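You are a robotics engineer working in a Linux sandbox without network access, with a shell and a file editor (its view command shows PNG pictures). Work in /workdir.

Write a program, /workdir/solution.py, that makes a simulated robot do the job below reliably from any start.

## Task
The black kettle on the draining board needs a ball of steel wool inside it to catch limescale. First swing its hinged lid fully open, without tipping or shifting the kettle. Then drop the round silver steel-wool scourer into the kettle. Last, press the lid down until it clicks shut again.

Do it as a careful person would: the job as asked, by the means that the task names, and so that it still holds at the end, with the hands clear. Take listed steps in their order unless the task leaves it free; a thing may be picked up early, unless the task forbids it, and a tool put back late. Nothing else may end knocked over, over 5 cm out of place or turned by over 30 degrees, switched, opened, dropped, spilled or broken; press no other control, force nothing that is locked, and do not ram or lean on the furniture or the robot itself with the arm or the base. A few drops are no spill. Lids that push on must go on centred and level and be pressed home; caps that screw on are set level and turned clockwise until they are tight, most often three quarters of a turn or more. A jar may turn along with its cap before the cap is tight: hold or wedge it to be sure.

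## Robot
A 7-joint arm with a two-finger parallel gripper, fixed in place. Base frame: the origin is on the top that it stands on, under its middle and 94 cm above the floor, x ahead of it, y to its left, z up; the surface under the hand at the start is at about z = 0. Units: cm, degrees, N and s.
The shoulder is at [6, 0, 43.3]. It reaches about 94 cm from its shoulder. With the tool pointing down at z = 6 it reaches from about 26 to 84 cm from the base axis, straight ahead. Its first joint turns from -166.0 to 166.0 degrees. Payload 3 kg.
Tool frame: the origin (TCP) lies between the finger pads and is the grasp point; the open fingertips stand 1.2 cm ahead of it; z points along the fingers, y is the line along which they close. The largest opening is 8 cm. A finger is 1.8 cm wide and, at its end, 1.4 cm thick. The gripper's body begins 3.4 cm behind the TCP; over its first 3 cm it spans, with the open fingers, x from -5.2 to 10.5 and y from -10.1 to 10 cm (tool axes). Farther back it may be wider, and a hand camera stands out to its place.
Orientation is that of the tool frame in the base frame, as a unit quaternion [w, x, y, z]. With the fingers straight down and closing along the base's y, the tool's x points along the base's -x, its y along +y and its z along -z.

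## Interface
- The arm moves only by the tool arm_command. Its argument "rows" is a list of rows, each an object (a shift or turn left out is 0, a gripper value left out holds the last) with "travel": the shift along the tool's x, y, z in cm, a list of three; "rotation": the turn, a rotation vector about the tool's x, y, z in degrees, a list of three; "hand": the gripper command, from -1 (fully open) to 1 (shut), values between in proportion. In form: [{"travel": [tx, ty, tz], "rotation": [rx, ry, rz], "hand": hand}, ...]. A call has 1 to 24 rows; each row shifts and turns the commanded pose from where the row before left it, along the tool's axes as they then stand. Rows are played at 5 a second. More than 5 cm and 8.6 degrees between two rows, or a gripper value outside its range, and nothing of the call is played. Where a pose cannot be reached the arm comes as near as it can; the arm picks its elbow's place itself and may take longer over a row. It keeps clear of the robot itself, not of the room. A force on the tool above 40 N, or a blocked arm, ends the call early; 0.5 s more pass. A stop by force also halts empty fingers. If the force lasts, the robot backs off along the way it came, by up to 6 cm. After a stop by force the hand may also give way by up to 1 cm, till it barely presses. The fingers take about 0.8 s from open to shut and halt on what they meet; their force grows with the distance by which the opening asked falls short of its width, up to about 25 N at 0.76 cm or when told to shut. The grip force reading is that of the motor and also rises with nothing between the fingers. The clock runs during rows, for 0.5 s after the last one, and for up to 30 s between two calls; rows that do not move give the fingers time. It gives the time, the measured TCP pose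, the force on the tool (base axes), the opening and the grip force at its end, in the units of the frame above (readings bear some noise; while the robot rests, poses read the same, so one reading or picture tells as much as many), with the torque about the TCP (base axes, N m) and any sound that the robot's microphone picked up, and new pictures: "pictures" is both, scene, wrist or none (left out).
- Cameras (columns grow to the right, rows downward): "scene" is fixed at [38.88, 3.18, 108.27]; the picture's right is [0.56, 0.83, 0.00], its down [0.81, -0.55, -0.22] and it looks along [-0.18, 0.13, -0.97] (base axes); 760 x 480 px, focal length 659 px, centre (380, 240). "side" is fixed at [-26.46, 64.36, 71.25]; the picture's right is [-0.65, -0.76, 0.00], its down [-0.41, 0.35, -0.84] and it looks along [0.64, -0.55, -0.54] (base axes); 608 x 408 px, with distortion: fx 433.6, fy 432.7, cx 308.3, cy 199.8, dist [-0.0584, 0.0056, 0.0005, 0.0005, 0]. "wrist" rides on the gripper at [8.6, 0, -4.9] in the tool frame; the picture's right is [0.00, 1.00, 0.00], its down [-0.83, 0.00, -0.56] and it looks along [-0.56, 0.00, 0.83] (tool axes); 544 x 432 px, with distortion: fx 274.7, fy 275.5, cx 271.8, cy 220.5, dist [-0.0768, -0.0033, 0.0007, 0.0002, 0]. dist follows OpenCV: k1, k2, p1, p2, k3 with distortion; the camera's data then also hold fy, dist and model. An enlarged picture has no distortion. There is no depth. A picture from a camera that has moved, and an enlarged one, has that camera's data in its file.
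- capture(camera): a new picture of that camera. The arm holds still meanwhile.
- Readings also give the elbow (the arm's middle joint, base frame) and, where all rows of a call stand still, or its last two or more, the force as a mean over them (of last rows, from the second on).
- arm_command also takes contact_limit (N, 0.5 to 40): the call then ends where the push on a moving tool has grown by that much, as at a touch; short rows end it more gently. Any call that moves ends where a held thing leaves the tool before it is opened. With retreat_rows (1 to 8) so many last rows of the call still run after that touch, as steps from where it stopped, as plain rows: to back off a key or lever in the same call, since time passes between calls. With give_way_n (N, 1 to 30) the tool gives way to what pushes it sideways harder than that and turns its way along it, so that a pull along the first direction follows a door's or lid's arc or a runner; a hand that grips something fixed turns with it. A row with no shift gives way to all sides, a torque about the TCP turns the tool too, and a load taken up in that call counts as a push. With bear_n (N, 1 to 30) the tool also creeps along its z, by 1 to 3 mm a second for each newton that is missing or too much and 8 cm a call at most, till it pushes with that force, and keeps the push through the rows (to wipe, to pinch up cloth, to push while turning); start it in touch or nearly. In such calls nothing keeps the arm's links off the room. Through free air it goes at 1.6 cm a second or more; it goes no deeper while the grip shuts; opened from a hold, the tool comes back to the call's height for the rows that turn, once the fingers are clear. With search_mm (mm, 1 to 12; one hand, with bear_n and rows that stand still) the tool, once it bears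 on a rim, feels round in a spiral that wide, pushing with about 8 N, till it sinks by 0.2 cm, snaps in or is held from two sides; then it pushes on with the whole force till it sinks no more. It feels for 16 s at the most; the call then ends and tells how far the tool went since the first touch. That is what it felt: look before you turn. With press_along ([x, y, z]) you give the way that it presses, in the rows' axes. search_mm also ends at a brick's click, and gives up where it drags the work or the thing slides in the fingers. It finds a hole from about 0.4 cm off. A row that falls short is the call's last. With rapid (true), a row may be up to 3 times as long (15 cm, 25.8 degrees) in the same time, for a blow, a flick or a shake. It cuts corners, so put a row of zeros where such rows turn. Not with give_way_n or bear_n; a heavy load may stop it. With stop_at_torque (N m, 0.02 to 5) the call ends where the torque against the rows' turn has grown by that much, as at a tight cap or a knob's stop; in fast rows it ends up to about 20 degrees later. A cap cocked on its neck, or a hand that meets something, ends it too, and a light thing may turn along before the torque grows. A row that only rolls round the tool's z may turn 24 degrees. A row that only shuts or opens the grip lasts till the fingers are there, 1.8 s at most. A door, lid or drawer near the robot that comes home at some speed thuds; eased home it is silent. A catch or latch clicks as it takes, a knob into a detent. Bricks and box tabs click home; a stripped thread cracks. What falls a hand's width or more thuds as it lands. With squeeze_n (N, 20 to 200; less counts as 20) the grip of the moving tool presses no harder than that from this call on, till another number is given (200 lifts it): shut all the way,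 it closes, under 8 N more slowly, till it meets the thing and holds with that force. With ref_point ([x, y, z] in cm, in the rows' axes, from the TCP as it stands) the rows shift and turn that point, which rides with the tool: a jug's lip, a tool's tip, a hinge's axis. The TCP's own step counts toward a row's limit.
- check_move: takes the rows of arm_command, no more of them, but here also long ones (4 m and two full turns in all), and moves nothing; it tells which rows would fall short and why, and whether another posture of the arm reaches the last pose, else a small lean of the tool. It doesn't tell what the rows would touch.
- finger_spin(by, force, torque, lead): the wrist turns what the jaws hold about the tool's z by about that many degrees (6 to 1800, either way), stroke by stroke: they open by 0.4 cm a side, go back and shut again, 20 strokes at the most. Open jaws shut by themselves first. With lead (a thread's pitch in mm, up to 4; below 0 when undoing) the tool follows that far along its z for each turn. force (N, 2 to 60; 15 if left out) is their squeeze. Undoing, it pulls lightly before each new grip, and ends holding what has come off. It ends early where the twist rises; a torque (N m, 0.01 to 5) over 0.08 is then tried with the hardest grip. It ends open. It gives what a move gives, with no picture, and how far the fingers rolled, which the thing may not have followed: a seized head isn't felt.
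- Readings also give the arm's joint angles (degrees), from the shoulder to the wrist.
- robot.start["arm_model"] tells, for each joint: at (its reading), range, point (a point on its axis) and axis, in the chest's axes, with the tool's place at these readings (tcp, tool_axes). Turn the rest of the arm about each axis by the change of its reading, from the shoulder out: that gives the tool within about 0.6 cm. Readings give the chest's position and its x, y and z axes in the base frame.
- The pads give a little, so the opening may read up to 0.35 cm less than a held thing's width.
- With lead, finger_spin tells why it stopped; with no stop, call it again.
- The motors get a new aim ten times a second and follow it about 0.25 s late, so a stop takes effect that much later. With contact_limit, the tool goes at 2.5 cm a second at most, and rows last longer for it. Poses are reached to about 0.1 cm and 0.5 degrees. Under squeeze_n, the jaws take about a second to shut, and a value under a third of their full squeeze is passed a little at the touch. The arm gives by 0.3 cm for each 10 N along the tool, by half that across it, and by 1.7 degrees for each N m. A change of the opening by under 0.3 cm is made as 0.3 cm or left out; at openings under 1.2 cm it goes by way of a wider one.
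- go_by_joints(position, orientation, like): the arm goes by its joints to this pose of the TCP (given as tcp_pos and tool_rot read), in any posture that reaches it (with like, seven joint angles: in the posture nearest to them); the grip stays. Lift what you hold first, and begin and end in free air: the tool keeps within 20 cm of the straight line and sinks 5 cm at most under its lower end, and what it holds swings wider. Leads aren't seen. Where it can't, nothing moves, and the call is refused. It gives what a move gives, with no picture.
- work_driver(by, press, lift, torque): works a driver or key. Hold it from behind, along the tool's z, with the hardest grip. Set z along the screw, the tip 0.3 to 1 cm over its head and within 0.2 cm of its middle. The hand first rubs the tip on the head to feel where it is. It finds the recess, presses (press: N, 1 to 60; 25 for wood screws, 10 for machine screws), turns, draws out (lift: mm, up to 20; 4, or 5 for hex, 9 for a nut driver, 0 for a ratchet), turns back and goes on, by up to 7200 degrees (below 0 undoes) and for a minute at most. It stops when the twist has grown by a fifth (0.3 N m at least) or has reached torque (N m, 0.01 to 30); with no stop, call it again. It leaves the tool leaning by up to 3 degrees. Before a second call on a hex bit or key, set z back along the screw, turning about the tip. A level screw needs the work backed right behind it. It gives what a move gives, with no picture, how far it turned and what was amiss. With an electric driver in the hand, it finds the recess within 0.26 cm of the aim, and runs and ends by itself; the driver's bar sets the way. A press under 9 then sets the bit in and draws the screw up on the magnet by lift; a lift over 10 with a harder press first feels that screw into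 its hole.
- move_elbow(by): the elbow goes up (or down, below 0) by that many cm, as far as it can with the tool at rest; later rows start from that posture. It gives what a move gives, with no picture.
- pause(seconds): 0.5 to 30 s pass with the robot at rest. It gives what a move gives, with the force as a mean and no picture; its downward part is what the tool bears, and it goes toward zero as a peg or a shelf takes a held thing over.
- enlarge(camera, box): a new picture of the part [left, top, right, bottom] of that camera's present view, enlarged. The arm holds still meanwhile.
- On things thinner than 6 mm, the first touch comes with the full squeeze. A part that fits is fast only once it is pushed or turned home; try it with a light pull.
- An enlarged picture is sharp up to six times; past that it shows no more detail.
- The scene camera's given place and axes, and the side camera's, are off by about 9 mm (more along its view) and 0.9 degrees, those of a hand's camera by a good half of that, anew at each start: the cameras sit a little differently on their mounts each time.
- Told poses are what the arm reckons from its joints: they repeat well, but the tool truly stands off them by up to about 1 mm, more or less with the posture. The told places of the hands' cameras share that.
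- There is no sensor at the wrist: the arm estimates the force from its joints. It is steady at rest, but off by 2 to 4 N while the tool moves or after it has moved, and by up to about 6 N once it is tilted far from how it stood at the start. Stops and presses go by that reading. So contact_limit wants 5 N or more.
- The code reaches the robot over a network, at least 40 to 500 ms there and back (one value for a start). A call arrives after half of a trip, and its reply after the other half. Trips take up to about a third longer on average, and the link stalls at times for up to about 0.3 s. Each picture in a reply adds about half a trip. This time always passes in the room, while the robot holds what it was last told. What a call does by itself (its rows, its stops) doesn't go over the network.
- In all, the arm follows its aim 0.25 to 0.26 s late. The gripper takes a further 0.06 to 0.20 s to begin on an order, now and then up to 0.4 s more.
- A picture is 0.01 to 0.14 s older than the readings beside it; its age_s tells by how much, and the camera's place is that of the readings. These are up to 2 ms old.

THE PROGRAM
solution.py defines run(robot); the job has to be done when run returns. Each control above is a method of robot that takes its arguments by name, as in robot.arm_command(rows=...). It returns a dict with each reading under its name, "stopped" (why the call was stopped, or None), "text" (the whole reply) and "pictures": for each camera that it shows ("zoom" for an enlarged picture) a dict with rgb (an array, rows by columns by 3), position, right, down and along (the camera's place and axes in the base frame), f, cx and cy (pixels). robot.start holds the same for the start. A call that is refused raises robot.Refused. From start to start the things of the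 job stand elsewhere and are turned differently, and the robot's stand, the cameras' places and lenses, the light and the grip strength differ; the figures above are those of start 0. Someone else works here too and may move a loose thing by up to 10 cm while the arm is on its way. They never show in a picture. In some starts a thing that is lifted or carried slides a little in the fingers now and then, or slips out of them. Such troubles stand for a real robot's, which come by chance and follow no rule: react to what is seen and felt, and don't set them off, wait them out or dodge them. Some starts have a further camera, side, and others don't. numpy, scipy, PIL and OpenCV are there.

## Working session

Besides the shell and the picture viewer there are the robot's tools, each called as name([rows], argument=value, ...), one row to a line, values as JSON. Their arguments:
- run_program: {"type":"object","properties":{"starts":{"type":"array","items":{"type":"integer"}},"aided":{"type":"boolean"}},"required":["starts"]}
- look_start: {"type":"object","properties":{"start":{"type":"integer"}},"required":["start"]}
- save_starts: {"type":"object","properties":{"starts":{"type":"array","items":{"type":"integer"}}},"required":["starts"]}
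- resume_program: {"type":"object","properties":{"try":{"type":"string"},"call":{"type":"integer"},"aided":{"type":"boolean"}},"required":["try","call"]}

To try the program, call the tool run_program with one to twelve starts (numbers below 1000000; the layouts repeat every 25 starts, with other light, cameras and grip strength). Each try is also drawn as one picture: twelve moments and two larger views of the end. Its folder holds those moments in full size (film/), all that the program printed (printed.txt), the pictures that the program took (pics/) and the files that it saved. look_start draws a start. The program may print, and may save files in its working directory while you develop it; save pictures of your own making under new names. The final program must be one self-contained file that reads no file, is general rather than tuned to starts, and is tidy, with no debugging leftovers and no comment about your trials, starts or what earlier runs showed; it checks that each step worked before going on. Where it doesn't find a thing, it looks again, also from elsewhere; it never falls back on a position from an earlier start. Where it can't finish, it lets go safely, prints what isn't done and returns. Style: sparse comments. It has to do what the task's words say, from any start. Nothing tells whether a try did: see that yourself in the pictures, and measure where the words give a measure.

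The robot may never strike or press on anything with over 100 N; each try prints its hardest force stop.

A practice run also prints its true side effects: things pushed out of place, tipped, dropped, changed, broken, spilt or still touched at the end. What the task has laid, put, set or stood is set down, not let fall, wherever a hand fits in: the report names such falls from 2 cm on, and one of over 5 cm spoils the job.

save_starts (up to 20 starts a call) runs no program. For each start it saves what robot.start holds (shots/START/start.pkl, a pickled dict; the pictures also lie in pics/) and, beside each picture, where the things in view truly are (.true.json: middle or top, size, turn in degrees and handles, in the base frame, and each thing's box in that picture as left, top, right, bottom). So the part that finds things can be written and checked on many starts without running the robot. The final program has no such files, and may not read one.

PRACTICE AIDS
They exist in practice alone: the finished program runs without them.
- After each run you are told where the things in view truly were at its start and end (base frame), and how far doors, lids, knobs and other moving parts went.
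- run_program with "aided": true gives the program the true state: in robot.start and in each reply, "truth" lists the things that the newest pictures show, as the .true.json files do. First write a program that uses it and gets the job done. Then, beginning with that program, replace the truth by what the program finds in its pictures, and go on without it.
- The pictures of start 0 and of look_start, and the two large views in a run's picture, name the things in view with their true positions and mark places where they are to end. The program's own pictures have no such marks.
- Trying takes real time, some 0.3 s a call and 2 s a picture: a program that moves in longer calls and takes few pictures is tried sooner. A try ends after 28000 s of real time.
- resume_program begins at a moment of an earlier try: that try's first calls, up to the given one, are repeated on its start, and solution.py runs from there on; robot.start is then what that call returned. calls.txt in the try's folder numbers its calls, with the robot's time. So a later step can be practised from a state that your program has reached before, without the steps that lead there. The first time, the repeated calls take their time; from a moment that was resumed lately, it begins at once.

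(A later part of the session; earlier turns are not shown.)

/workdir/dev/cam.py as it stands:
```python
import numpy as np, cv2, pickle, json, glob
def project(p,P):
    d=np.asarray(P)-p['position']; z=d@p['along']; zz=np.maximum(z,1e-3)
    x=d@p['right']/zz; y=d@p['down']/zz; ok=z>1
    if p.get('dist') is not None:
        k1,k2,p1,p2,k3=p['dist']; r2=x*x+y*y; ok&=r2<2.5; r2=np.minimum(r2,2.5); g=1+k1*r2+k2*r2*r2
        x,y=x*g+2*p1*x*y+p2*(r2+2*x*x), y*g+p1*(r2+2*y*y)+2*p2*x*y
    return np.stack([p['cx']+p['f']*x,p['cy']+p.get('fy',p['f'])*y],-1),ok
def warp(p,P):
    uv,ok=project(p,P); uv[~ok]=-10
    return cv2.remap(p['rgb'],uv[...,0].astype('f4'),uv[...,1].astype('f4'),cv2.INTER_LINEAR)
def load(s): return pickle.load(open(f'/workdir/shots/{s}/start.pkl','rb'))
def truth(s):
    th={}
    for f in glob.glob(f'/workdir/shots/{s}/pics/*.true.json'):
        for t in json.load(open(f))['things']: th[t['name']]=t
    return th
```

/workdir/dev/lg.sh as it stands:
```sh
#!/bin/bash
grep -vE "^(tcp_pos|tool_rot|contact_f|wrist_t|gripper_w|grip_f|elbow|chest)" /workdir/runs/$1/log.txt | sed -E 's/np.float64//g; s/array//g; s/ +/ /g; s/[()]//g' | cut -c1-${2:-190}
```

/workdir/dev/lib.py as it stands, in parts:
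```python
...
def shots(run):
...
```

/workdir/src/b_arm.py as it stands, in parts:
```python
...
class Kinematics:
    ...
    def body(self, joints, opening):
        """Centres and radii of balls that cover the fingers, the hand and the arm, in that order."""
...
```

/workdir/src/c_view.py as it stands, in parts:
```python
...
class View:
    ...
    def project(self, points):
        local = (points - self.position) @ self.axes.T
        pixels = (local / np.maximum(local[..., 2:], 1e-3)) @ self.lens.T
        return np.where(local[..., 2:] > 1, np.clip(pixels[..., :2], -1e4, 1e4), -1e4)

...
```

View /tmp/a.png

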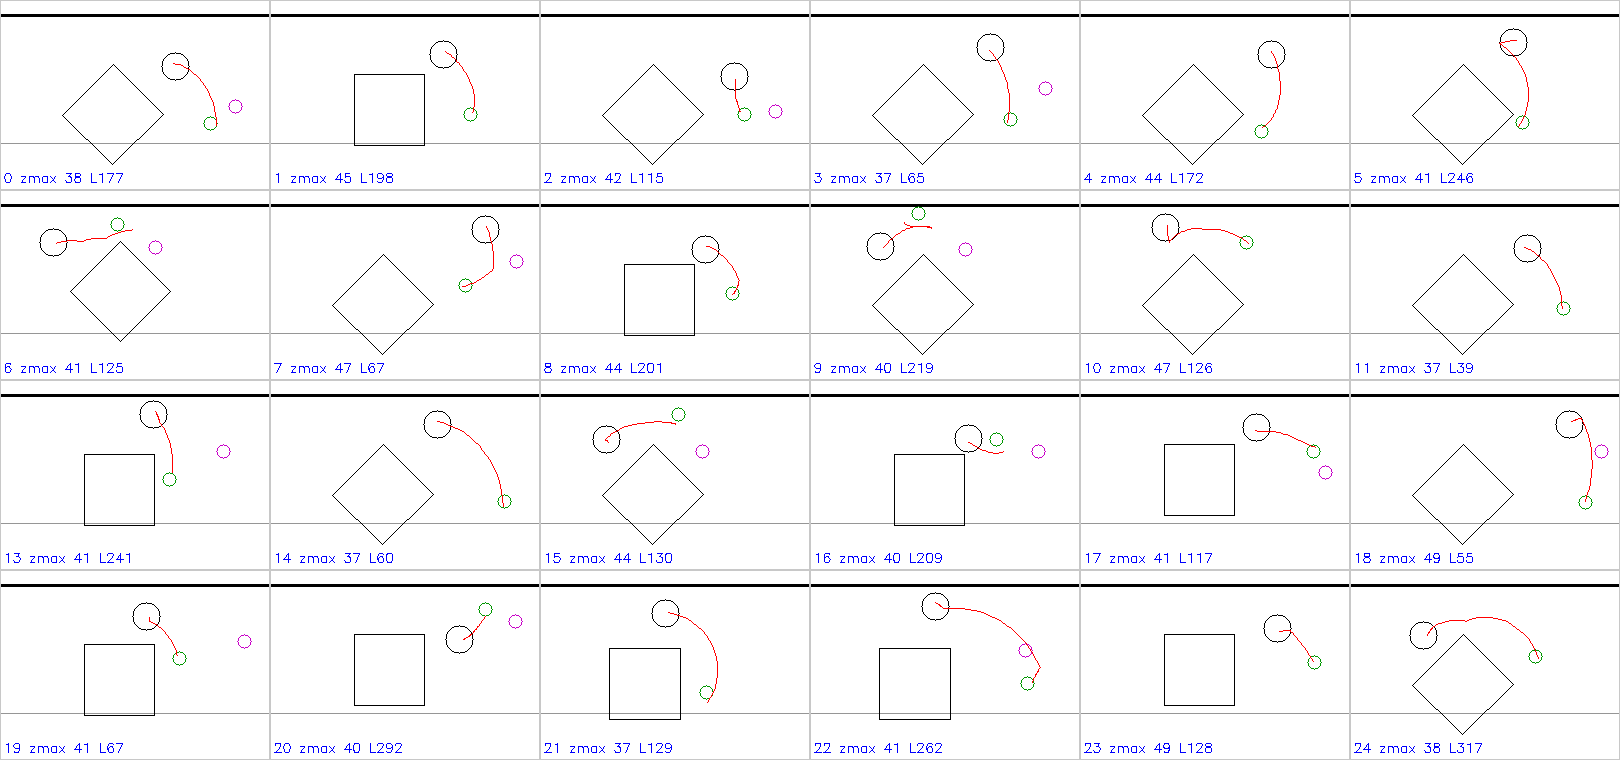

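run_program(starts=[102,107,108,111,115,116,118,120,123], aided=true)

```text
start 102: the program ran to its end; ended at 160 s after 82 calls; force stops 0; side effects: none; picture: runs/018_start102/film.png
truly, at the start (base frame, cm): kettle lid middle [40.1, 19.9, 19.9], turned to -0.0 degrees (shut 0.0, open 82.0); steel scourer middle [30.0, 36.8, 1.8], turned -153.0 degrees; kettle middle [41.7, 17.6, 9.8], turned -54.0 degrees; washing-up liquid bottle flip lid middle [39.8, 44.7, 20.6], turned to 176.0 degrees (shut 0.0, open 185.0); washing-up liquid bottle cap middle [41.6, 46.9, 20.3], turned -39.0 degrees; kitchen light switch middle [58.4, -3.1, 34.1], turned to 5.0 degrees (shut -5.0, open 5.0); washing-up liquid bottle middle [41.6, 46.9, 10.2], turned -39.0 degrees; tap lever middle [82.2, 39.9, 31.0], turned to -0.0 degrees (shut 0.0, open 26.0); tap temperature swivel middle [84.2, 38.0, 30.5], turned to 0.0 degrees (shut -45.0, open 45.0); kettle switch middle [35.3, 10.0, 2.2], turned to -0.0 degrees (shut 0.0, open 14.0)
truly, at the end (base frame, cm): kettle lid middle [40.0, 19.8, 19.9], turned to -0.0 degrees (shut 0.0, open 82.0); steel scourer middle [37.1, 19.8, 6.0], turned -66.0 degrees; kettle middle [41.6, 17.5, 9.8], turned -54.0 degrees; washing-up liquid bottle flip lid middle [39.8, 44.7, 20.6], turned to 176.0 degrees (shut 0.0, open 185.0); washing-up liquid bottle cap middle [41.6, 46.9, 20.3], turned -39.0 degrees; kitchen light switch middle [58.4, -3.1, 34.1], turned to 5.0 degrees (shut -5.0, open 5.0); kettle switch middle [35.3, 9.9, 2.2], turned to 0.0 degrees (shut 0.0, open 14.0); washing-up liquid bottle middle [41.6, 46.9, 10.2], turned -39.0 degrees
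truly, parts that move: kettle lid turns from 0 (shut) to 82 (open) degrees: -0 at the start, -0 to 82 on the way, -0 at the end; washing-up liquid bottle flip lid turns from 0 (shut) to 185 (open) degrees: 176 at the start, 176 to 176 on the way, 176 at the end; kitchen light switch turns from -5 (shut) to 5 (open) degrees: 5 at the start, 5 to 5 on the way, 5 at the end; tap lever turns from 0 (shut) to 26 (open) degrees: -0 at the start, -0 to -0 on the way, -0 at the end; tap temperature swivel turns from -45 (shut) to 45 (open) degrees: 0 at the start, 0 to 0 on the way, 0 at the end; kettle switch turns from 0 (shut) to 14 (open) degrees: -0 at the start, -0 to -0 on the way, 0 at the end

start 107: the program ran to its end; ended at 177 s after 89 calls; force stops 0; side effects: none; picture: runs/018_start107/film.png
truly, at the start (base frame, cm): kettle lid middle [60.1, 14.6, 19.9], turned to -0.0 degrees (shut 0.0, open 82.0); steel scourer middle [33.2, 27.2, 1.8], turned 162.0 degrees; kettle middle [57.7, 16.1, 9.8], turned 149.0 degrees; washing-up liquid bottle flip lid middle [57.8, 34.3, 20.6], turned to 176.0 degrees (shut 0.0, open 185.0); washing-up liquid bottle cap middle [59.6, 36.6, 20.3], turned -39.0 degrees
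truly, at the end (base frame, cm): kettle lid middle [60.2, 14.6, 19.9], turned to -0.0 degrees (shut 0.0, open 82.0); steel scourer middle [61.1, 14.2, 6.0], turned -157.0 degrees; kettle middle [57.9, 16.1, 9.8], turned 148.0 degrees; kitchen light switch middle [58.4, -3.1, 34.1], turned to 5.0 degrees (shut -5.0, open 5.0); washing-up liquid bottle flip lid middle [57.8, 34.3, 20.6], turned to 176.0 degrees (shut 0.0, open 185.0); washing-up liquid bottle cap middle [59.6, 36.6, 20.3], turned -39.0 degrees; kettle switch middle [61.0, 25.6, 2.2], turned to 0.0 degrees (shut 0.0, open 14.0); washing-up liquid bottle middle [59.6, 36.6, 10.2], turned -39.0 degrees; tap temperature swivel middle [84.2, 38.0, 30.5], turned to 0.0 degrees (shut -45.0, open 45.0); tap lever middle [82.2, 39.9, 31.0], turned to -0.0 degrees (shut 0.0, open 26.0); tap spout middle [84.1, 46.2, 19.8], turned to -27.8 degrees (shut -75.0, open 75.0)
truly, parts that move: kettle lid turns from 0 (shut) to 82 (open) degrees: -0 at the start, -0 to 82 on the way, -0 at the end; washing-up liquid bottle flip lid turns from 0 (shut) to 185 (open) degrees: 176 at the start, 176 to 176 on the way, 176 at the end; kitchen light switch turns from -5 (shut) to 5 (open) degrees: 5 at the start, 5 to 5 on the way, 5 at the end; kettle switch turns from 0 (shut) to 14 (open) degrees: -0 at the start, -0 to -0 on the way, 0 at the end; tap lever turns from 0 (shut) to 26 (open) degrees: -0 at the start, -0 to -0 on the way, -0 at the end; tap temperature swivel turns from -45 (shut) to 45 (open) degrees: 0 at the start, 0 to 0 on the way, 0 at the end; tap spout turns from -75 (shut) to 75 (open) degrees: -27.8 at the start, -27.8 to -27.8 on the way, -27.8 at the end

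start 108: the program ran to its end; ended at 152 s after 88 calls; force stops 0; side effects: none; picture: runs/018_start108/film.png
truly, at the start (base frame, cm): kettle lid middle [22.1, 27.9, 19.9], turned to -0.0 degrees (shut 0.0, open 82.0); steel scourer middle [0.6, 41.1, 1.8], turned -175.0 degrees; kettle middle [19.4, 27.2, 9.8], turned -166.0 degrees; kitchen light switch middle [43.5, 39.1, 34.1], turned to 5.0 degrees (shut -5.0, open 5.0)
truly, at the end (base frame, cm): kettle lid middle [22.1, 27.8, 19.9], turned to -0.0 degrees (shut 0.0, open 82.0); steel scourer middle [22.3, 27.8, 5.9], turned 19.0 degrees; kettle middle [19.3, 27.3, 9.8], turned -168.0 degrees; kitchen light switch middle [43.5, 39.1, 34.1], turned to 5.0 degrees (shut -5.0, open 5.0); kettle switch middle [15.0, 36.2, 2.2], turned to 0.0 degrees (shut 0.0, open 14.0); washing-up liquid bottle flip lid middle [16.6, 69.3, 20.6], turned to 176.0 degrees (shut 0.0, open 185.0)
truly, parts that move: kettle lid turns from 0 (shut) to 82 (open) degrees: -0 at the start, -0 to 81.8 on the way, -0 at the end; kitchen light switch turns from -5 (shut) to 5 (open) degrees: 5 at the start, 5 to 5 on the way, 5 at the end; kettle switch turns from 0 (shut) to 14 (open) degrees: -0 at the start, -0 to -0 on the way, 0 at the end; washing-up liquid bottle flip lid turns from 0 (shut) to 185 (open) degrees: 176 at the start, 176 to 176 on the way, 176 at the end

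start 111: the program ran to its end; ended at 157 s after 88 calls; force stops 0; side effects: none; picture: runs/018_start111/film.png
truly, at the start (base frame, cm): kettle lid middle [40.1, 8.0, 19.9], turned to -0.0 degrees (shut 0.0, open 82.0); steel scourer middle [31.7, 41.7, 1.8], turned 37.0 degrees; kettle middle [41.4, 10.5, 9.8], turned 64.0 degrees; washing-up liquid bottle flip lid middle [60.6, 37.2, 20.6], turned to 176.0 degrees (shut 0.0, open 185.0); washing-up liquid bottle cap middle [62.4, 39.4, 20.3], turned -39.0 degrees
truly, at the end (base frame, cm): kettle lid middle [40.1, 7.9, 19.9], turned to -0.0 degrees (shut 0.0, open 82.0); steel scourer middle [39.6, 7.2, 6.0], turned 96.0 degrees; kettle middle [41.4, 10.3, 9.8], turned 63.0 degrees; kitchen light switch middle [58.4, -3.1, 34.1], turned to 5.0 degrees (shut -5.0, open 5.0); kettle switch middle [51.1, 8.1, 2.2], turned to 0.0 degrees (shut 0.0, open 14.0); washing-up liquid bottle flip lid middle [60.6, 37.2, 20.6], turned to 176.0 degrees (shut 0.0, open 185.0); washing-up liquid bottle cap middle [62.4, 39.4, 20.3], turned -39.0 degrees
truly, parts that move: kettle lid turns from 0 (shut) to 82 (open) degrees: -0 at the start, -0 to 82 on the way, -0 at the end; washing-up liquid bottle flip lid turns from 0 (shut) to 185 (open) degrees: 176 at the start, 176 to 176 on the way, 176 at the end; kitchen light switch turns from -5 (shut) to 5 (open) degrees: 5 at the start, 5 to 5 on the way, 5 at the end; kettle switch turns from 0 (shut) to 14 (open) degrees: -0 at the start, -0 to -0 on the way, 0 at the end

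start 115: the program ran to its end; ended at 358 s after 196 calls; force stops 0; side effects: none; picture: runs/018_start115/film.png
truly, at the start (base frame, cm): kettle lid middle [0.6, -31.4, 19.9], turned to -0.0 degrees (shut 0.0, open 82.0); steel scourer middle [34.8, -14.6, 1.8], turned 12.0 degrees; kettle middle [1.2, -34.1, 9.8], turned -77.0 degrees; kitchen light switch middle [37.2, -24.3, 34.1], turned to 5.0 degrees (shut -5.0, open 5.0); washing-up liquid bottle flip lid middle [28.2, 4.8, 20.6], turned to 176.0 degrees (shut 0.0, open 185.0)
truly, at the end (base frame, cm): kettle lid middle [0.5, -31.3, 19.9], turned to -0.0 degrees (shut 0.0, open 82.0); steel scourer middle [2.4, -30.8, 6.0], turned -143.0 degrees; kettle middle [1.1, -34.0, 9.8], turned -77.0 degrees; kitchen light switch middle [37.2, -24.3, 34.1], turned to 5.0 degrees (shut -5.0, open 5.0)
truly, parts that move: kettle lid turns from 0 (shut) to 82 (open) degrees: -0 at the start, -0 to 82 on the way, -0 at the end; kitchen light switch turns from -5 (shut) to 5 (open) degrees: 5 at the start, 5 to 5 on the way, 5 at the end; washing-up liquid bottle flip lid turns from 0 (shut) to 185 (open) degrees: 176 at the start, 176 to 176 on the way, 176 at the end; kettle switch turns from 0 (shut) to 14 (open) degrees: -0 at the start, -0 to -0 on the way, 0 at the end; tap spout turns from -75 (shut) to 75 (open) degrees: -27.8 at the start, -27.8 to -27.8 on the way, -27.8 at the end; tap lever turns from 0 (shut) to 26 (open) degrees: -0 at the start, -0 to -0 on the way, -0 at the end; tap temperature swivel turns from -45 (shut) to 45 (open) degrees: 0 at the start, 0 to 0 on the way, 0 at the end; can opener crank turns from 0 (shut) to 360 (open) degrees: 0 at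 the start, 0 to 0 on the way, 0 at the end

start 116: the program ran to its end; ended at 164 s after 82 calls; force stops 0; side effects: none; picture: runs/018_start116/film.png
truly, at the start (base frame, cm): kettle lid middle [23.0, 24.2, 19.9], turned to -0.0 degrees (shut 0.0, open 82.0); steel scourer middle [22.4, 38.2, 1.8], turned -91.0 degrees; kettle middle [25.8, 24.3, 9.8], turned 3.0 degrees; washing-up liquid bottle flip lid middle [16.6, 56.5, 20.6], turned to 176.0 degrees (shut 0.0, open 185.0); washing-up liquid bottle cap middle [16.3, 59.4, 20.3], turned 6.0 degrees; kitchen light switch middle [43.5, 39.1, 34.1], turned to 5.0 degrees (shut -5.0, open 5.0); washing-up liquid bottle middle [16.3, 59.4, 10.2], turned 6.0 degrees
truly, at the end (base frame, cm): kettle lid middle [22.8, 24.2, 19.9], turned to -0.0 degrees (shut 0.0, open 82.0); steel scourer middle [22.0, 21.0, 5.9], turned 132.0 degrees; kettle middle [25.6, 24.3, 9.8], turned 2.0 degrees; kitchen light switch middle [43.5, 39.1, 34.1], turned to 5.0 degrees (shut -5.0, open 5.0); kettle switch middle [28.5, 14.8, 2.2], turned to 0.0 degrees (shut 0.0, open 14.0); washing-up liquid bottle flip lid middle [16.6, 56.5, 20.6], turned to 176.0 degrees (shut 0.0, open 185.0); washing-up liquid bottle cap middle [16.3, 59.4, 20.3], turned 6.0 degrees; washing-up liquid bottle middle [16.3, 59.4, 10.2], turned 6.0 degrees
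truly, parts that move: kettle lid turns from 0 (shut) to 82 (open) degrees: -0 at the start, -0 to 82 on the way, -0 at the end; washing-up liquid bottle flip lid turns from 0 (shut) to 185 (open) degrees: 176 at the start, 176 to 176 on the way, 176 at the end; kitchen light switch turns from -5 (shut) to 5 (open) degrees: 5 at the start, 5 to 5 on the way, 5 at the end; kettle switch turns from 0 (shut) to 14 (open) degrees: -0 at the start, -0 to -0 on the way, 0 at the end; tap lever turns from 0 (shut) to 26 (open) degrees: -0 at the start, -0 to -0 on the way, -0 at the end

start 118: the program ran to its end; ended at 160 s after 104 calls; force stops 0; side effects: none; picture: runs/018_start118/film.png
truly, at the start (base frame, cm): kettle lid middle [59.6, 17.7, 19.9], turned to -0.0 degrees (shut 0.0, open 82.0); steel scourer middle [37.8, 50.8, 1.8], turned 44.0 degrees; kettle middle [56.9, 18.4, 9.8], turned 166.0 degrees; washing-up liquid bottle flip lid middle [59.9, 36.4, 20.6], turned to 176.0 degrees (shut 0.0, open 185.0); washing-up liquid bottle cap middle [61.7, 38.7, 20.3], turned -39.0 degrees
truly, at the end (base frame, cm): kettle lid middle [59.5, 17.8, 19.9], turned to -0.0 degrees (shut 0.0, open 82.0); steel scourer middle [58.3, 19.4, 5.9], turned 1.0 degrees; kettle middle [56.8, 18.4, 9.8], turned 167.0 degrees; kitchen light switch middle [58.4, -3.1, 34.1], turned to 5.0 degrees (shut -5.0, open 5.0); washing-up liquid bottle flip lid middle [59.9, 36.4, 20.6], turned to 176.0 degrees (shut 0.0, open 185.0); washing-up liquid bottle cap middle [61.7, 38.7, 20.3], turned -39.0 degrees; tap lever middle [82.2, 39.9, 31.0], turned to -0.0 degrees (shut 0.0, open 26.0); tap temperature swivel middle [84.2, 38.0, 30.5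], turned to 0.0 degrees (shut -45.0, open 45.0); washing-up liquid bottle middle [61.7, 38.7, 10.2], turned -39.0 degrees; kettle switch middle [56.6, 28.4, 2.2], turned to 0.0 degrees (shut 0.0, open 14.0); tap spout middle [84.1, 46.2, 19.8], turned to -27.8 degrees (shut -75.0, open 75.0)
truly, parts that move: kettle lid turns from 0 (shut) to 82 (open) degrees: -0 at the start, -0 to 82 on the way, -0 at the end; washing-up liquid bottle flip lid turns from 0 (shut) to 185 (open) degrees: 176 at the start, 176 to 176 on the way, 176 at the end; kitchen light switch turns from -5 (shut) to 5 (open) degrees: 5 at the start, 5 to 5 on the way, 5 at the end; kettle switch turns from 0 (shut) to 14 (open) degrees: -0 at the start, -0 to -0 on the way, 0 at the end; tap lever turns from 0 (shut) to 26 (open) degrees: -0 at the start, -0 to -0 on the way, -0 at the end; tap temperature swivel turns from -45 (shut) to 45 (open) degrees: 0 at the start, 0 to 0 on the way, 0 at the end; tap spout turns from -75 (shut) to 75 (open) degrees: -27.8 at the start, -27.8 to -27.8 on the way, -27.8 at the end

start 120: the program ran to its end; ended at 177 s after 87 calls; force stops 0; side effects: none; picture: runs/018_start120/film.png
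truly, at the start (base frame, cm): kettle lid middle [12.5, 39.7, 19.9], turned to -0.0 degrees (shut 0.0, open 82.0); steel scourer middle [27.5, 52.5, 1.8], turned -99.0 degrees; kettle middle [12.4, 36.9, 9.8], turned -90.0 degrees
truly, at the end (base frame, cm): kettle lid middle [12.5, 39.8, 19.9], turned to -0.0 degrees (shut 0.0, open 82.0); steel scourer middle [12.3, 40.7, 5.9], turned -150.0 degrees; kettle middle [12.4, 37.0, 9.8], turned -91.0 degrees; kitchen light switch middle [38.5, 44.1, 34.1], turned to 5.0 degrees (shut -5.0, open 5.0); washing-up liquid bottle flip lid middle [21.9, 64.7, 20.6], turned to 176.0 degrees (shut 0.0, open 185.0); washing-up liquid bottle cap middle [21.6, 67.6, 20.3], turned 6.0 degrees; kettle switch middle [2.7, 34.7, 2.2], turned to 0.0 degrees (shut 0.0, open 14.0); washing-up liquid bottle middle [21.6, 67.6, 10.2], turned 6.0 degrees
truly, parts that move: kettle lid turns from 0 (shut) to 82 (open) degrees: -0 at the start, -0 to 82 on the way, -0 at the end; kitchen light switch turns from -5 (shut) to 5 (open) degrees: 5 at the start, 5 to 5 on the way, 5 at the end; washing-up liquid bottle flip lid turns from 0 (shut) to 185 (open) degrees: 176 at the start, 176 to 176 on the way, 176 at the end; kettle switch turns from 0 (shut) to 14 (open) degrees: -0 at the start, -0 to -0 on the way, 0 at the end; tap spout turns from -75 (shut) to 75 (open) degrees: -27.8 at the start, -27.8 to -27.8 on the way, -27.8 at the end

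start 123: the program ran to its end; ended at 142 s after 86 calls; force stops 0; side effects: none; picture: runs/018_start123/film.png
truly, at the start (base frame, cm): kettle lid middle [18.0, 43.7, 19.9], turned to -0.0 degrees (shut 0.0, open 82.0); steel scourer middle [0.8, 62.2, 1.8], turned 73.0 degrees; kettle middle [20.4, 42.2, 9.8], turned -30.0 degrees; washing-up liquid bottle flip lid middle [17.3, 64.7, 20.6], turned to 176.0 degrees (shut 0.0, open 185.0); washing-up liquid bottle cap middle [17.0, 67.6, 20.3], turned 6.0 degrees; kitchen light switch middle [38.5, 44.1, 34.1], turned to 5.0 degrees (shut -5.0, open 5.0)
truly, at the end (base frame, cm): kettle lid middle [17.9, 43.8, 19.9], turned to -0.0 degrees (shut 0.0, open 82.0); steel scourer middle [20.0, 42.3, 5.9], turned 104.0 degrees; kettle middle [20.3, 42.3, 9.8], turned -30.0 degrees; kitchen light switch middle [38.5, 44.1, 34.1], turned to 5.0 degrees (shut -5.0, open 5.0); washing-up liquid bottle flip lid middle [17.3, 64.7, 20.6], turned to 176.0 degrees (shut 0.0, open 185.0); washing-up liquid bottle cap middle [17.0, 67.6, 20.3], turned 6.0 degrees; kettle switch middle [17.6, 32.7, 2.2], turned to 0.0 degrees (shut 0.0, open 14.0); washing-up liquid bottle middle [17.0, 67.6, 10.2], turned 6.0 degrees
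truly, parts that move: kettle lid turns from 0 (shut) to 82 (open) degrees: -0 at the start, -0 to 82 on the way, -0 at the end; washing-up liquid bottle flip lid turns from 0 (shut) to 185 (open) degrees: 176 at the start, 176 to 176 on the way, 176 at the end; kitchen light switch turns from -5 (shut) to 5 (open) degrees: 5 at the start, 5 to 5 on the way, 5 at the end; kettle switch turns from 0 (shut) to 14 (open) degrees: -0 at the start, -0 to -0 on the way, 0 at the end; tap lever turns from 0 (shut) to 26 (open) degrees: -0 at the start, -0 to -0 on the way, -0 at the end; tap temperature swivel turns from -45 (shut) to 45 (open) degrees: 0 at the start, 0 to 0 on the way, 0 at the end; tap spout turns from -75 (shut) to 75 (open) degrees: -27.8 at the start, -27.8 to -27.8 on the way, -27.8 at the end
```

```bash
cd /workdir; dev/lg.sh 018_start115 | grep -vE "^(limits|in place| press|bottles)"; for s in 102 107 108 111 116 118 120 123; do echo "--- $s"; dev/lg.sh 018_start$s | grep -E "HOP|STOP|FAIL|REFUS|NO ROUTE|grasp|arc|kettle fit|cpu"; dev/lg.sh 018_start$s | grep -B3 "click" | grep press | tr '\n' ' '; echo; done
```

```text
walls [45.0, 58.2, 5, 135.0, 20.9, 0, -135.0, 25.5, 7, -45.0, 44.5, 66]
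search kettle [[ 2., -29., 0.], [57. , 19.8, 0. ]]
search kettle [[58.2, 21. , 0. ], [83.2, 67.3, 0. ]]
 HOP OFF 2.4 [-83.0, -56.1, 8.9, 170.2, 7.1, 80.5, -161.0] [ -88. -56. 13. 170. 10. 81. -164.]
search kettle [[85.7, 72.3, 0. ], [50.7, 77.3, 0. ]]
search kettle [[50.7, 77.3, 0. ]]
search kettle [[-38. , 3.5, 0. ]]
search kettle []
 HOP OFF 2.6 [33.3, -76.6, -38.4, 143.7, -39.1, 122.7, 13.5] [ 37. -79. -39. 143. -40. 125. 17.]
search kettle [[ 3.2, -29. , 0. ], [-38. , 3.5, 0. ]]
kettle fit [ 0.49 -31.07 282.94 0. ] [-0.32 -0.13 -0.04 0. 0.15 0.15] [0.76 0.79 0.77 0.84] err [ 0.06 -0.05] -0.1 lid -0.0 #33
walls [45.0, 26.7, 1, 135.0, 34.2, 13, -135.0, 46.6, 5, -45.0, 45.0, 207]
== opening the lid 155.9
plan plan_swing [ 1.866e+02 -6.600e+00 5.830e+01 1.000e-01 1.000e+00] [ -62. -33. -41. 165. -31. 52. -186.] 2.9 1.5, 1.2
knob 2.27 [1.6 4. 0.7] [ -57. -18. -51. 168. -34. 34. -185.]
 arc 2.29 [-1.7 6.2 2.6] [0.08 0.01 0.1 ] [ -41. 1. -54. 140. -1. 64. -200.]
inside [-0.7 0.4 6.5] -0.44 0.007 [34.8, -14.6, 1.8] #36
== dropping the scourer in 191.8
search scourer [[ 35.2, -14.2, 0. ], [30. , 6.8, 0. ]]
scourer [ 34.78 -14.63 1.8 ] 0.6 0.125 [34.8, -14.6, 1.8] #37
scourer [ 34.72 -14.59 1.8 ] 0.6 0.12 [34.8, -14.6, 1.8] #38
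scourer [ 34.75 -14.6 1.8 ] 0.6 0.119 [34.8, -14.6, 1.8] #38
plan plan_pick [-38.3 -3.1 2.5 0.1 34.3 1.4 3.2 2.2 10.8] [ -8. -31. -7. 162. -20. 55. 37.] 4.0 1.5, 1.2
scourer [ 34.81 -14.62 1.8 ] 0.6 0.128 [34.8, -14.6, 1.8] #39
scourer [ 34.84 -14.56 1.8 ] 0.6 0.139 [34.8, -14.6, 1.8] #40
scourer [ 34.84 -14.56 1.8 ] 0.6 0.136 [34.8, -14.6, 1.8] #41
scourer [ 38.09 -11.94 1.8 ] -0.27 0.007 [42.7, -10.0, 1.8] #42
search scourer [[43.5, -9.7, 0. ], [27. , 3.8, 0. ]]
scourer [ 42.78 -10.14 1.8 ] 0.6 0.127 [42.7, -10.0, 1.8] #46
scourer [42.78 -9.99 1.8 ] 0.6 0.118 [42.7, -10.0, 1.8] #47
scourer [ 42.76 -10.06 1.8 ] 0.6 0.119 [42.7, -10.0, 1.8] #47
plan plan_pick [-42.9 -9.4 2.8 -0.4 33.2 -4. 3.8 20.8 2.9] [-10. -24. 1. 157. 2. 60. 31.] 3.4 1.5, 1.2
scourer [ 42.8 -10.06 1.8 ] 0.6 0.129 [42.7, -10.0, 1.8] #48
scourer [ 42.75 -10.01 1.8 ] 0.6 0.135 [42.7, -10.0, 1.8] #49
scourer [ 42.69 -10.05 1.8 ] 0.59 0.151 [42.7, -10.0, 1.8] #50
scourer [ 42.59 -10. 1.8 ] 0.6 0.154 [42.7, -10.0, 1.8] #51
grasp 4.27 [42.24 -9.68 2.14] [ 14. 48. -30. 147. -41. -22. 77.] [ 15. 49. -31. 147. -41. -23. 78.]
plan plan_drop [ 1.3 -3.2 8. 28.1] [-94. -43. -13. 166. 0. 57. -28.] 3.5 1.5, 1.2
 STOP/HEARD None thud [0.32, -30.35, 27.98] [-0.7, 2.4, -0.6] 7.99
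inside [0.1 1.8 6.5] 0.6 0.167 [2.4, -30.8, 5.9] #53
== pressing the lid shut 307.3
plan plan_swing [ 8.5 11.7 -57.7 0.8 0.5] [-63. -6. -32. 135. -4. 76. -18.] 2.9 1.5, 1.2
knob 2.27 [ 2.6 2.4 -0.6] [-64. 1. -31. 139. 0. 65. -21.]
 arc 2.27 [-0.6 -0.3 1.5] [-0.05 -0.05 -0.01] [-70. -13. -32. 165. -21. 38. -14.]
plan plan_press [-88. 3.1 -0.8] [-89. -34. -14. 168. -10. 49. -6.] 7.5 1.5, 1.2
 STOP/HEARD None click [0.09, -29.54, 23.9] [-1.2, 4.9, 9.8] 0.0
cpu 37 clock 357.4 pictures 57
--- 102
search kettle [[38.3, 19.8, 0. ], [77., 41., 0.]]
kettle fit [ 39.82 20.12 306.12 0. ] [-0.25 -0.1 -0.16 0.2 -0.13 -0.14] [0.79 0.85 0.81 0.81] err [0.07 0.01] 0.1 lid -0.0 #6
 arc 2.28 [-1.1 2.2 1.2] [-0.03 0.03 0.13] [ 20. -2. -9. 146. 32. 53. -137.]
search scourer [[29.3, 36.8, 0. ], [42. , 46.5, 0. ], [-30. , 18.8, 0. ]]
grasp 4.08 [30.14 36.75 2.01] [ 66. 43. -10. 139. -17. -4. -102.] [ 66. 43. -9. 139. -14. -4. -105.]
 arc 2.28 [ 4.6 -2.6 0.3] [ 0. -0. -0.05] [ 54. -2. -22. 158. -9. 24. 94.]
 STOP/HEARD None click [39.04, 21.16, 23.89] [-1.0, 1.5, 9.3] 0.0
cpu 19 clock 159.7 pictures 21
 press [ 0.09 -0.02 0.23] [-0.8 -1.6 6.6]  press [ 0.06 -0. 0.16] [-1.3 -1.6 8. ]  press [0.06 0.01 0.12] [-0.5 0.7 8.4] 
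--- 107
search kettle [[59.5, 14.8, 0. ], [64.5, 69.8, 0. ]]
kettle fit [ 60.4 14.51 149.31 0. ] [-0. 0.49 0.17 0.53 -0.03 -0.14] [0.9 0.73 0.86 0.81] err [ 0.02 -0.05] 0.3 lid -0.0 #6
 arc 2.28 [-0.7 -4.1 5.6] [ 0.01 -0.03 0.14] [ 31. 5. -9. 140. -52. 27. 100.]
search scourer [[33., 27., 0.], [60. , 36.8, 0. ], [45.8, 69.8, 0. ]]
grasp 4.89 [33.14 27.28 1.98] [ 46. 41. 1. 147. 4. -8. 91.] [ 46. 41. 1. 147. 6. -8. 89.]
 STOP/HEARD None thud [60.99, 13.97, 26.3] [-0.5, 0.7, 0.2] 7.95
 arc 2.28 [-0.7 -0.1 0.6] [0.05 0.06 0.04] [-115. -32. 130. 123. 36. 38. 23.]
 STOP/HEARD None click [61.8, 13.74, 23.87] [-2.7, 0.4, 11.1] 0.0
cpu 20 clock 177.1 pictures 21
 press [ 0.04 -0.07 0.25] [-5.1 0.8 10.7]  press [ 0.07 -0.06 0.13] [-4.3 0.7 10.3]  press [ 0.08 -0.06 0.12] [-2.6 0.6 10.2] 
--- 108
search kettle [[23.2, 28.5, 0. ]]
kettle fit [ 22.39 28. 193.96 0. ] [ 0.13 0.27 0.47 -0.04 -0.55 -0.36] [0.81 0.83 0.85 0.87] err [-0.03 -0.01] -0.0 lid -0.0 #6
 arc 2.29 [ 0.3 -0.6 6.9] [-0.05 0.07 0.14] [ 97. -23. -13. 166. -37. 59. -90.]
search scourer [[ 0.8, 41.2, 0. ], [15.8, 71.2, 0. ], [-17.2, -42. , 0. ]]
grasp 3.89 [ 0.65 41.1 2.02] [ 99. 41. -1. 142. 4. -4. 87.] [ 99. 41. 0. 143. 6. -3. 85.]
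 STOP/HEARD None thud [22.84, 28.04, 22.46] [0.8, 1.9, -0.3] 8.01
 arc 2.27 [-4.5 0.9 1.1] [0.01 0.05 0.02] [ 56. -12. 3. 169. -2. 23. 24.]
 STOP/HEARD None click [23.81, 28.17, 23.9] [4.0, -2.5, 9.6] 0.0
cpu 23 clock 151.5 pictures 21
 press [0.11 0.01 0.23] [-0.9 -1.1 5.9]  press [0.13 0.01 0.14] [-0.6 -1.5 6.8]  press [0.16 0.02 0.06] [ 4.3 -2.6 8.3] 
--- 111
search kettle [[39.5, 8.5, 0. ], [75.8, 44.8, 0. ], [-23. , 9.8, 0. ]]
kettle fit [39.98 7.66 63.68 0. ] [ 0.32 0.06 0.03 0.28 -0.13 -0.16] [0.86 0.9 0.82 0.84] err [-0.02 -0.02] -0.3 lid -0.0 #6
 arc 2.28 [-0.7 -3.9 5.6] [ 0.02 -0.07 0.16] [-13. -4. 38. 145. -12. 54. -30.]
search scourer [[31.5, 42. , 0. ], [61.5, 39.8, 0. ], [-29.2, 13.5, 0. ]]
grasp 3.88 [31.73 41.74 1.97] [ 57. 45. 0. 130. -10. 5. 44.] [ 57. 45. -0. 130. -9. 5. 44.]
 STOP/HEARD None thud [39.91, 6.96, 22.63] [-0.3, 0.3, -0.5] 7.96
 arc 2.28 [0.9 2.3 0. ] [ 0.09 0.03 -0.02] [ 9. -10. 2. 167. 5. 22. -57.]
 STOP/HEARD None click [39.53, 6.24, 23.92] [-2.5, -2.7, 7.9] 0.0
cpu 22 clock 157.2 pictures 22
 press [ 0.12 -0. 0.3 ] [-1.4 0.1 5.7]  press [ 0.12 -0.01 0.27] [-2.6 -0.6 8.1]  press [ 0.12 -0.06 0.1 ] [-3.1 -3. 9. ] 
--- 116
search kettle [[23.2, 24.8, 0. ], [22. , 82.2, 0. ], [ 4.5, 81. , 0. ]]
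kettle fit [22.68 24.02 3.28 0. ] [-0.14 -0.05 0.1 0.24 -0.32 -0.02] [0.93 0.79 0.79 0.65] err [ 0.01 -0.13] 0.3 lid -0.0 #6
 arc 2.27 [-5.1 -0.2 6.9] [-0.03 -0.04 0.07] [ 62. -15. -21. 158. 5. 48. 35.]
search scourer [[22.5, 38.2, 0. ], [16.5, 60. , 0. ]]
grasp 3.78 [22.38 38.23 2.04] [ 77. 41. -6. 136. 21. 14. -189.] [ 82. 41. -9. 136. 32. 15. -197.]
 STOP/HEARD None thud [22.17, 24.19, 26.4] [-2.3, -0.7, 3.0] 7.97
 arc 2.26 [1.9 0.4 1.1] [-0.04 0.06 -0.02] [ 50. -16. 5. 170. 21. 35. 34.]
 STOP/HEARD None click [21.28, 24.18, 23.95] [-5.9, 1.0, 10.3] 0.0
cpu 19 clock 163.4 pictures 21
 press [-0.02 -0. 0.3 ] [-2.9 -2. 8.7]  press [-0.01 0.03 0.25] [-5.7 -1.6 11.1]  press [-0.01 0.03 0.2 ] [-4.2 0.2 10.6] 
--- 118
search kettle [[59.5, 17.3, 0. ], [64.5, 71. , 0. ]]
kettle fit [ 59.89 17.73 166.35 0. ] [ 0.48 -0.6 0.67 0.39 -0.13 -0.21] [0.96 0.82 0.83 0.81] err [0.08 0.04] 0.4 lid -0.0 #6
 arc 2.28 [1. 1.6 3.2] [ 0.06 -0.02 0.13] [ 18. 3. 2. 144. -62. 17. 90.]
search scourer [[37.5, 51. , 0. ], [61.5, 39. , 0. ], [-30. , 8.3, 0. ]]
search scourer [[35.2, 40.5, 0. ], [61.5, 39. , 0. ]]
grasp 4.46 [35.11 41.37 1.97] [ 51. 46. 2. 126. -10. 9. -11.] [ 50. 46. 3. 126. -12. 9. -10.]
 arc 2.28 [-3.1 3.5 0.1] [-0.06 0.05 -0.05] [ -3. 22. 20. 124. -19. 33. 44.]
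 STOP/HEARD None click [61.24, 17.34, 23.86] [0.4, -0.4, 7.2] 0.0
cpu 23 clock 160.2 pictures 30
 press [ 0.13 -0.13 0.15] [-1.4 1.3 4.4]  press [ 0.13 -0.13 0.12] [0.9 1.7 5.1]  press [ 0.14 -0.14 0.1 ] [0.3 0.7 5.4] 
--- 120
 SLIDE FAILED [-0.05497022 0.15548202 -1.18 ] [126. -23. -9. 118. -3. 85. 119.] ['out of reach, approached as far as the arm can']
search kettle [[12. , 39.8, 0. ], [63.2, 83.5, 0. ], [-44.2, -16.5, 0. ]]
kettle fit [ 12.41 39.93 269.81 0. ] [-0.01 0.09 -0.53 0.29 0.01 -0.28] [0.84 0.83 0.7 0.79] err [ 0.02 -0.01] -0.2 lid -0.0 #6
 arc 2.3 [0.2 1.7 2. ] [-0.03 0.01 0.09] [ 55. -27. 31. 171. 32. 29. -33.]
search scourer [[27.8, 52.5, 0. ], [21.8, 67.5, 0. ], [-48.8, 27.8, 0. ]]
grasp 4.88 [27.82 52.23 2.13] [ 96. 56. -26. 109. 50. 31. 56.] [ 99. 57. -28. 109. 53. 33. 55.]
 STOP/HEARD None thud [12.32, 40.59, 22.64] [-0.5, 1.9, -1.3] 7.94
 arc 2.29 [-1.1 -1.4 -0.2] [0.03 0. 0.02] [ 44. -0. 38. 156. 2. 20. -10.]
 STOP/HEARD None click [12.44, 41.47, 23.82] [0.1, 1.7, 8.8] 0.0
cpu 21 clock 177.0 pictures 22
 press [-0.03 0.03 0.18] [ 0.1 -1.1 8.7]  press [-0.03 0.08 0.1 ] [0.7 1.1 9. ]  press [-0.02 0.1 -0.01] [0.8 2.2 8.7] 
--- 123
 STOP/HEARD stopped in row 3: the arm was blocked upper arm on something outside; the commanded pose is now the measured one None [-0.19, 33.49, 49.94] [0.1, -0.9, 0.2] 8.0
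 SLIDE FAILED [ 0.03076198 0.06578823 -0.05 ] [ 66. -46. 27. 145. 20. 78. 82.] []
search kettle [[15.7, 43.5, 0. ]]
kettle fit [ 17.67 43.86 330.18 0. ] [ 0.19 0.18 -0.44 -0.01 0.14 -0.42] [0.87 0.93 0.8 0.79] err [-0.05 0.09] 0.2 lid -0.0 #6
 arc 2.27 [-3.1 0.2 3.7] [0. 0.01 0.14] [101. -4. -39. 148. 22. 36. 74.]
search scourer [[-0. , 62.2, 0. ], [16.5, 67.5, 0. ]]
grasp 4.45 [ 0.82 62.19 2.04] [ 90. 55. 4. 102. -12. 22. 27.] [ 90. 55. 4. 101. -12. 23. 26.]
 arc 2.27 [ 1.2 -3.3 2. ] [ 0.01 0.01 -0.07] [ 91. 6. -14. 146. 5. 28. -78.]
 STOP/HEARD None click [16.38, 44.61, 23.93] [-3.9, -2.5, 13.0] 0.0
cpu 20 clock 141.9 pictures 21
 press [-0.02 0.02 0.25] [-0.7 -4.3 11.7]  press [-0.01 0.03 0.18] [-1.6 -4.9 13.1]  press [-0.03 0.06 0.11] [-1.4 -4.3 12.4] 
```

```bash
cd /workdir/dev; cat t_s.py; ./lg.sh 018_start123 | head -12; ./lg.sh 018_start115 | head -12; python3 -c "
from lib import *
d=pickle.load(open('/workdir/runs/018_start123/shots.pkl','rb')); K=Kinematics(d['start'])
for q in [d['start']['joint angles']]+[x['reading']['joint angles'] for x in d['shots']]:
    c,r=K.body(np.array([q]),8); e=-c[0,:,1]+r; print(np.round(q),e.max().round(1),e.argmax()-len(r),c[0,e.argmax()].round())
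print(d['start']['tcp_pos'])
V=shots('018_start115')
ims=[]
for i in (0,1,3,4,5,6,7,8,9,10,11,12):
    v=V[i]; im=v.rgb.copy()
    p=v.project(np.array([0.5,-31,20])); cv2.circle(im,tuple(int(t) for t in p),8,(255,0,0),1); cv2.putText(im,f'{i} {v.cam} {v.position.round()}',(5,25),0,0.8,(255,0,0),2); ims.append(cv2.resize(im,(400,318)))
cv2.imwrite('/tmp/a.png',np.vstack([np.hstack(ims[i:i+4]) for i in (0,4,8)])[:,:,::-1])
"
```

```text
from lib import *
d=pickle.load(open(f'/workdir/runs/{sys.argv[1]}/shots.pkl','rb'))
for i,x in enumerate(d['shots']):
    r=x['reading']
    if int(sys.argv[2])<=i<=int(sys.argv[3]): print(i,x['cam'],r['clock'],np.round(r['tcp_pos'],1),np.round(r['joint angles']).astype(int),r['gripper_width'],np.round(r['elbow']))
 STOP/HEARD stopped in row 3: the arm was blocked upper arm on something outside; the commanded pose is now the measured one None [-0.19, 33.49, 49.94] [0.1, -0.9, 0.2] 8.0
 SLIDE FAILED [ 0.03076198 0.06578823 -0.05 ] [ 66. -46. 27. 145. 20. 78. 82.] []
walls [0.5, 40.0, 32, 90.5, 65.7, 17, -179.5, 20.0, 0, -89.5, 32.3, 2]
limits [0, 40.0, 90, 55.6, -180, 25.0, -89, 25.0]
search kettle [[15.7, 43.5, 0. ]]
limits [0, 40.0, 90, 55.6, -180, 25.0, -89, 25.0]
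kettle fit [ 17.67 43.86 330.18 0. ] [ 0.19 0.18 -0.44 -0.01 0.14 -0.42] [0.87 0.93 0.8 0.79] err [-0.05 0.09] 0.2 lid -0.0 #6
limits [0, 40.0, 90, 55.7, -180, 25.0, -89, 25.0]
walls [0.0, 40.0, 231, 90.0, 67.7, 46, 180.0, 20.0, 0, -90.0, 32.4, 1]
limits [0, 40.0, 90, 66.9, -90, 24.0]
== opening the lid 19.9
plan plan_swing [ 0. 1.2 -67.2 0.6 0.5] [114. -5. -38. 145. -3. 39. 108.] 2.7 1.5, 1.2
walls [45.0, 58.2, 5, 135.0, 20.9, 0, -135.0, 25.5, 7, -45.0, 44.5, 66]
limits [45, 25.0, 135, 25.9, -135, 31.1, -45, 44.5]
search kettle [[ 2., -29., 0.], [57. , 19.8, 0. ]]
limits [45, 25.0, 135, 25.9, -135, 31.1, -45, 44.5]
search kettle [[58.2, 21. , 0. ], [83.2, 67.3, 0. ]]
limits [45, 68.0, 135, 25.9, -135, 25.0, -45, 44.5]
 HOP OFF 2.4 [-83.0, -56.1, 8.9, 170.2, 7.1, 80.5, -161.0] [ -88. -56. 13. 170. 10. 81. -164.]
search kettle [[85.7, 72.3, 0. ], [50.7, 77.3, 0. ]]
limits [45, 123.7, 135, 25.9, -135, 25.0, -45, 44.5]
search kettle [[50.7, 77.3, 0. ]]
limits [45, 102.5, 135, 30.8, -135, 25.0, -45, 44.5]
search kettle [[-38. , 3.5, 0. ]]
[ 58. -30.  38. 138.  20.  68.  84.] 18.3 -5 [ -1. -12.  67.]
[ 66. -46.  27. 145.  20.  78.  82.] 24.6 -5 [ -2. -18.  63.]
[ 65. -45.  25. 136.  18.  87.  82.] 24.2 -5 [ -2. -18.  63.]
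[ 65. -45.  25. 136.  18.  87.  82.] 24.2 -5 [ -2. -18.  63.]
[ 68. -24.   3. 155.   2.  50.  76.] 17.0 -5 [  2. -10.  68.]
[ 71.  -9.  -1. 140.   1.  48. -26.] 10.7 -5 [ 5. -4. 71.]
[ 81. -25.  10. 162. -17.  40. -72.] 18.2 -5 [  4. -12.  68.]
[  66.  -21.   -0.  155.   -1.   41. -183.] 15.5 -5 [ 2. -9. 69.]
[112.  -4. -36. 145.  -2.  38. 108.] 9.3 -2 [ 0. -2. 43.]
[112.   2. -35. 146.   5.  32. 102.] 9.2 -2 [ 0. -2. 43.]
[ 70.  -8.  -5. 136.  10.  56.  71.] 9.9 -5 [ 5. -3. 71.]
[ 97.  19.   0. 114.   0.  44.  58.] 7.7 -2 [ 0. -1. 43.]
[ 88.  18.   5. 116.  -8.  42. -12.] 7.2 -1 [12. -0. 43.]
[ 82.  26.  12. 112.  -6.  41.  20.] 7.9 -1 [12. -1. 43.]
[ 83.  33.  11. 111.  -9.  36.  22.] 7.7 -1 [12. -1. 43.]
[ 87.  40.   8. 109.  -9.  31.  24.] 7.3 -1 [12. -0. 43.]
[ 89.  48.   6. 106. -11.  27.  26.] 7.1 -1 [12. -0. 43.]
[ 66.   0.  19. 126. -21.  76. -33.] 9.4 -1 [11. -2. 43.]
[ 72.   7.   3. 115.   8.  69.  -3.] 8.8 -1 [12. -2. 43.]
[ 85. -13. -23. 146.  10.  46. -94.] 12.9 -5 [ 5. -6. 70.]
[ 85.  -8. -23. 147.  13.  40. -98.] 10.5 -5 [ 6. -4. 71.]
[ 90.  -6. -13. 144.  -2.  42. -74.] 9.4 -5 [ 6. -3. 71.]
[-1.67, 41.29, 46.03]
```

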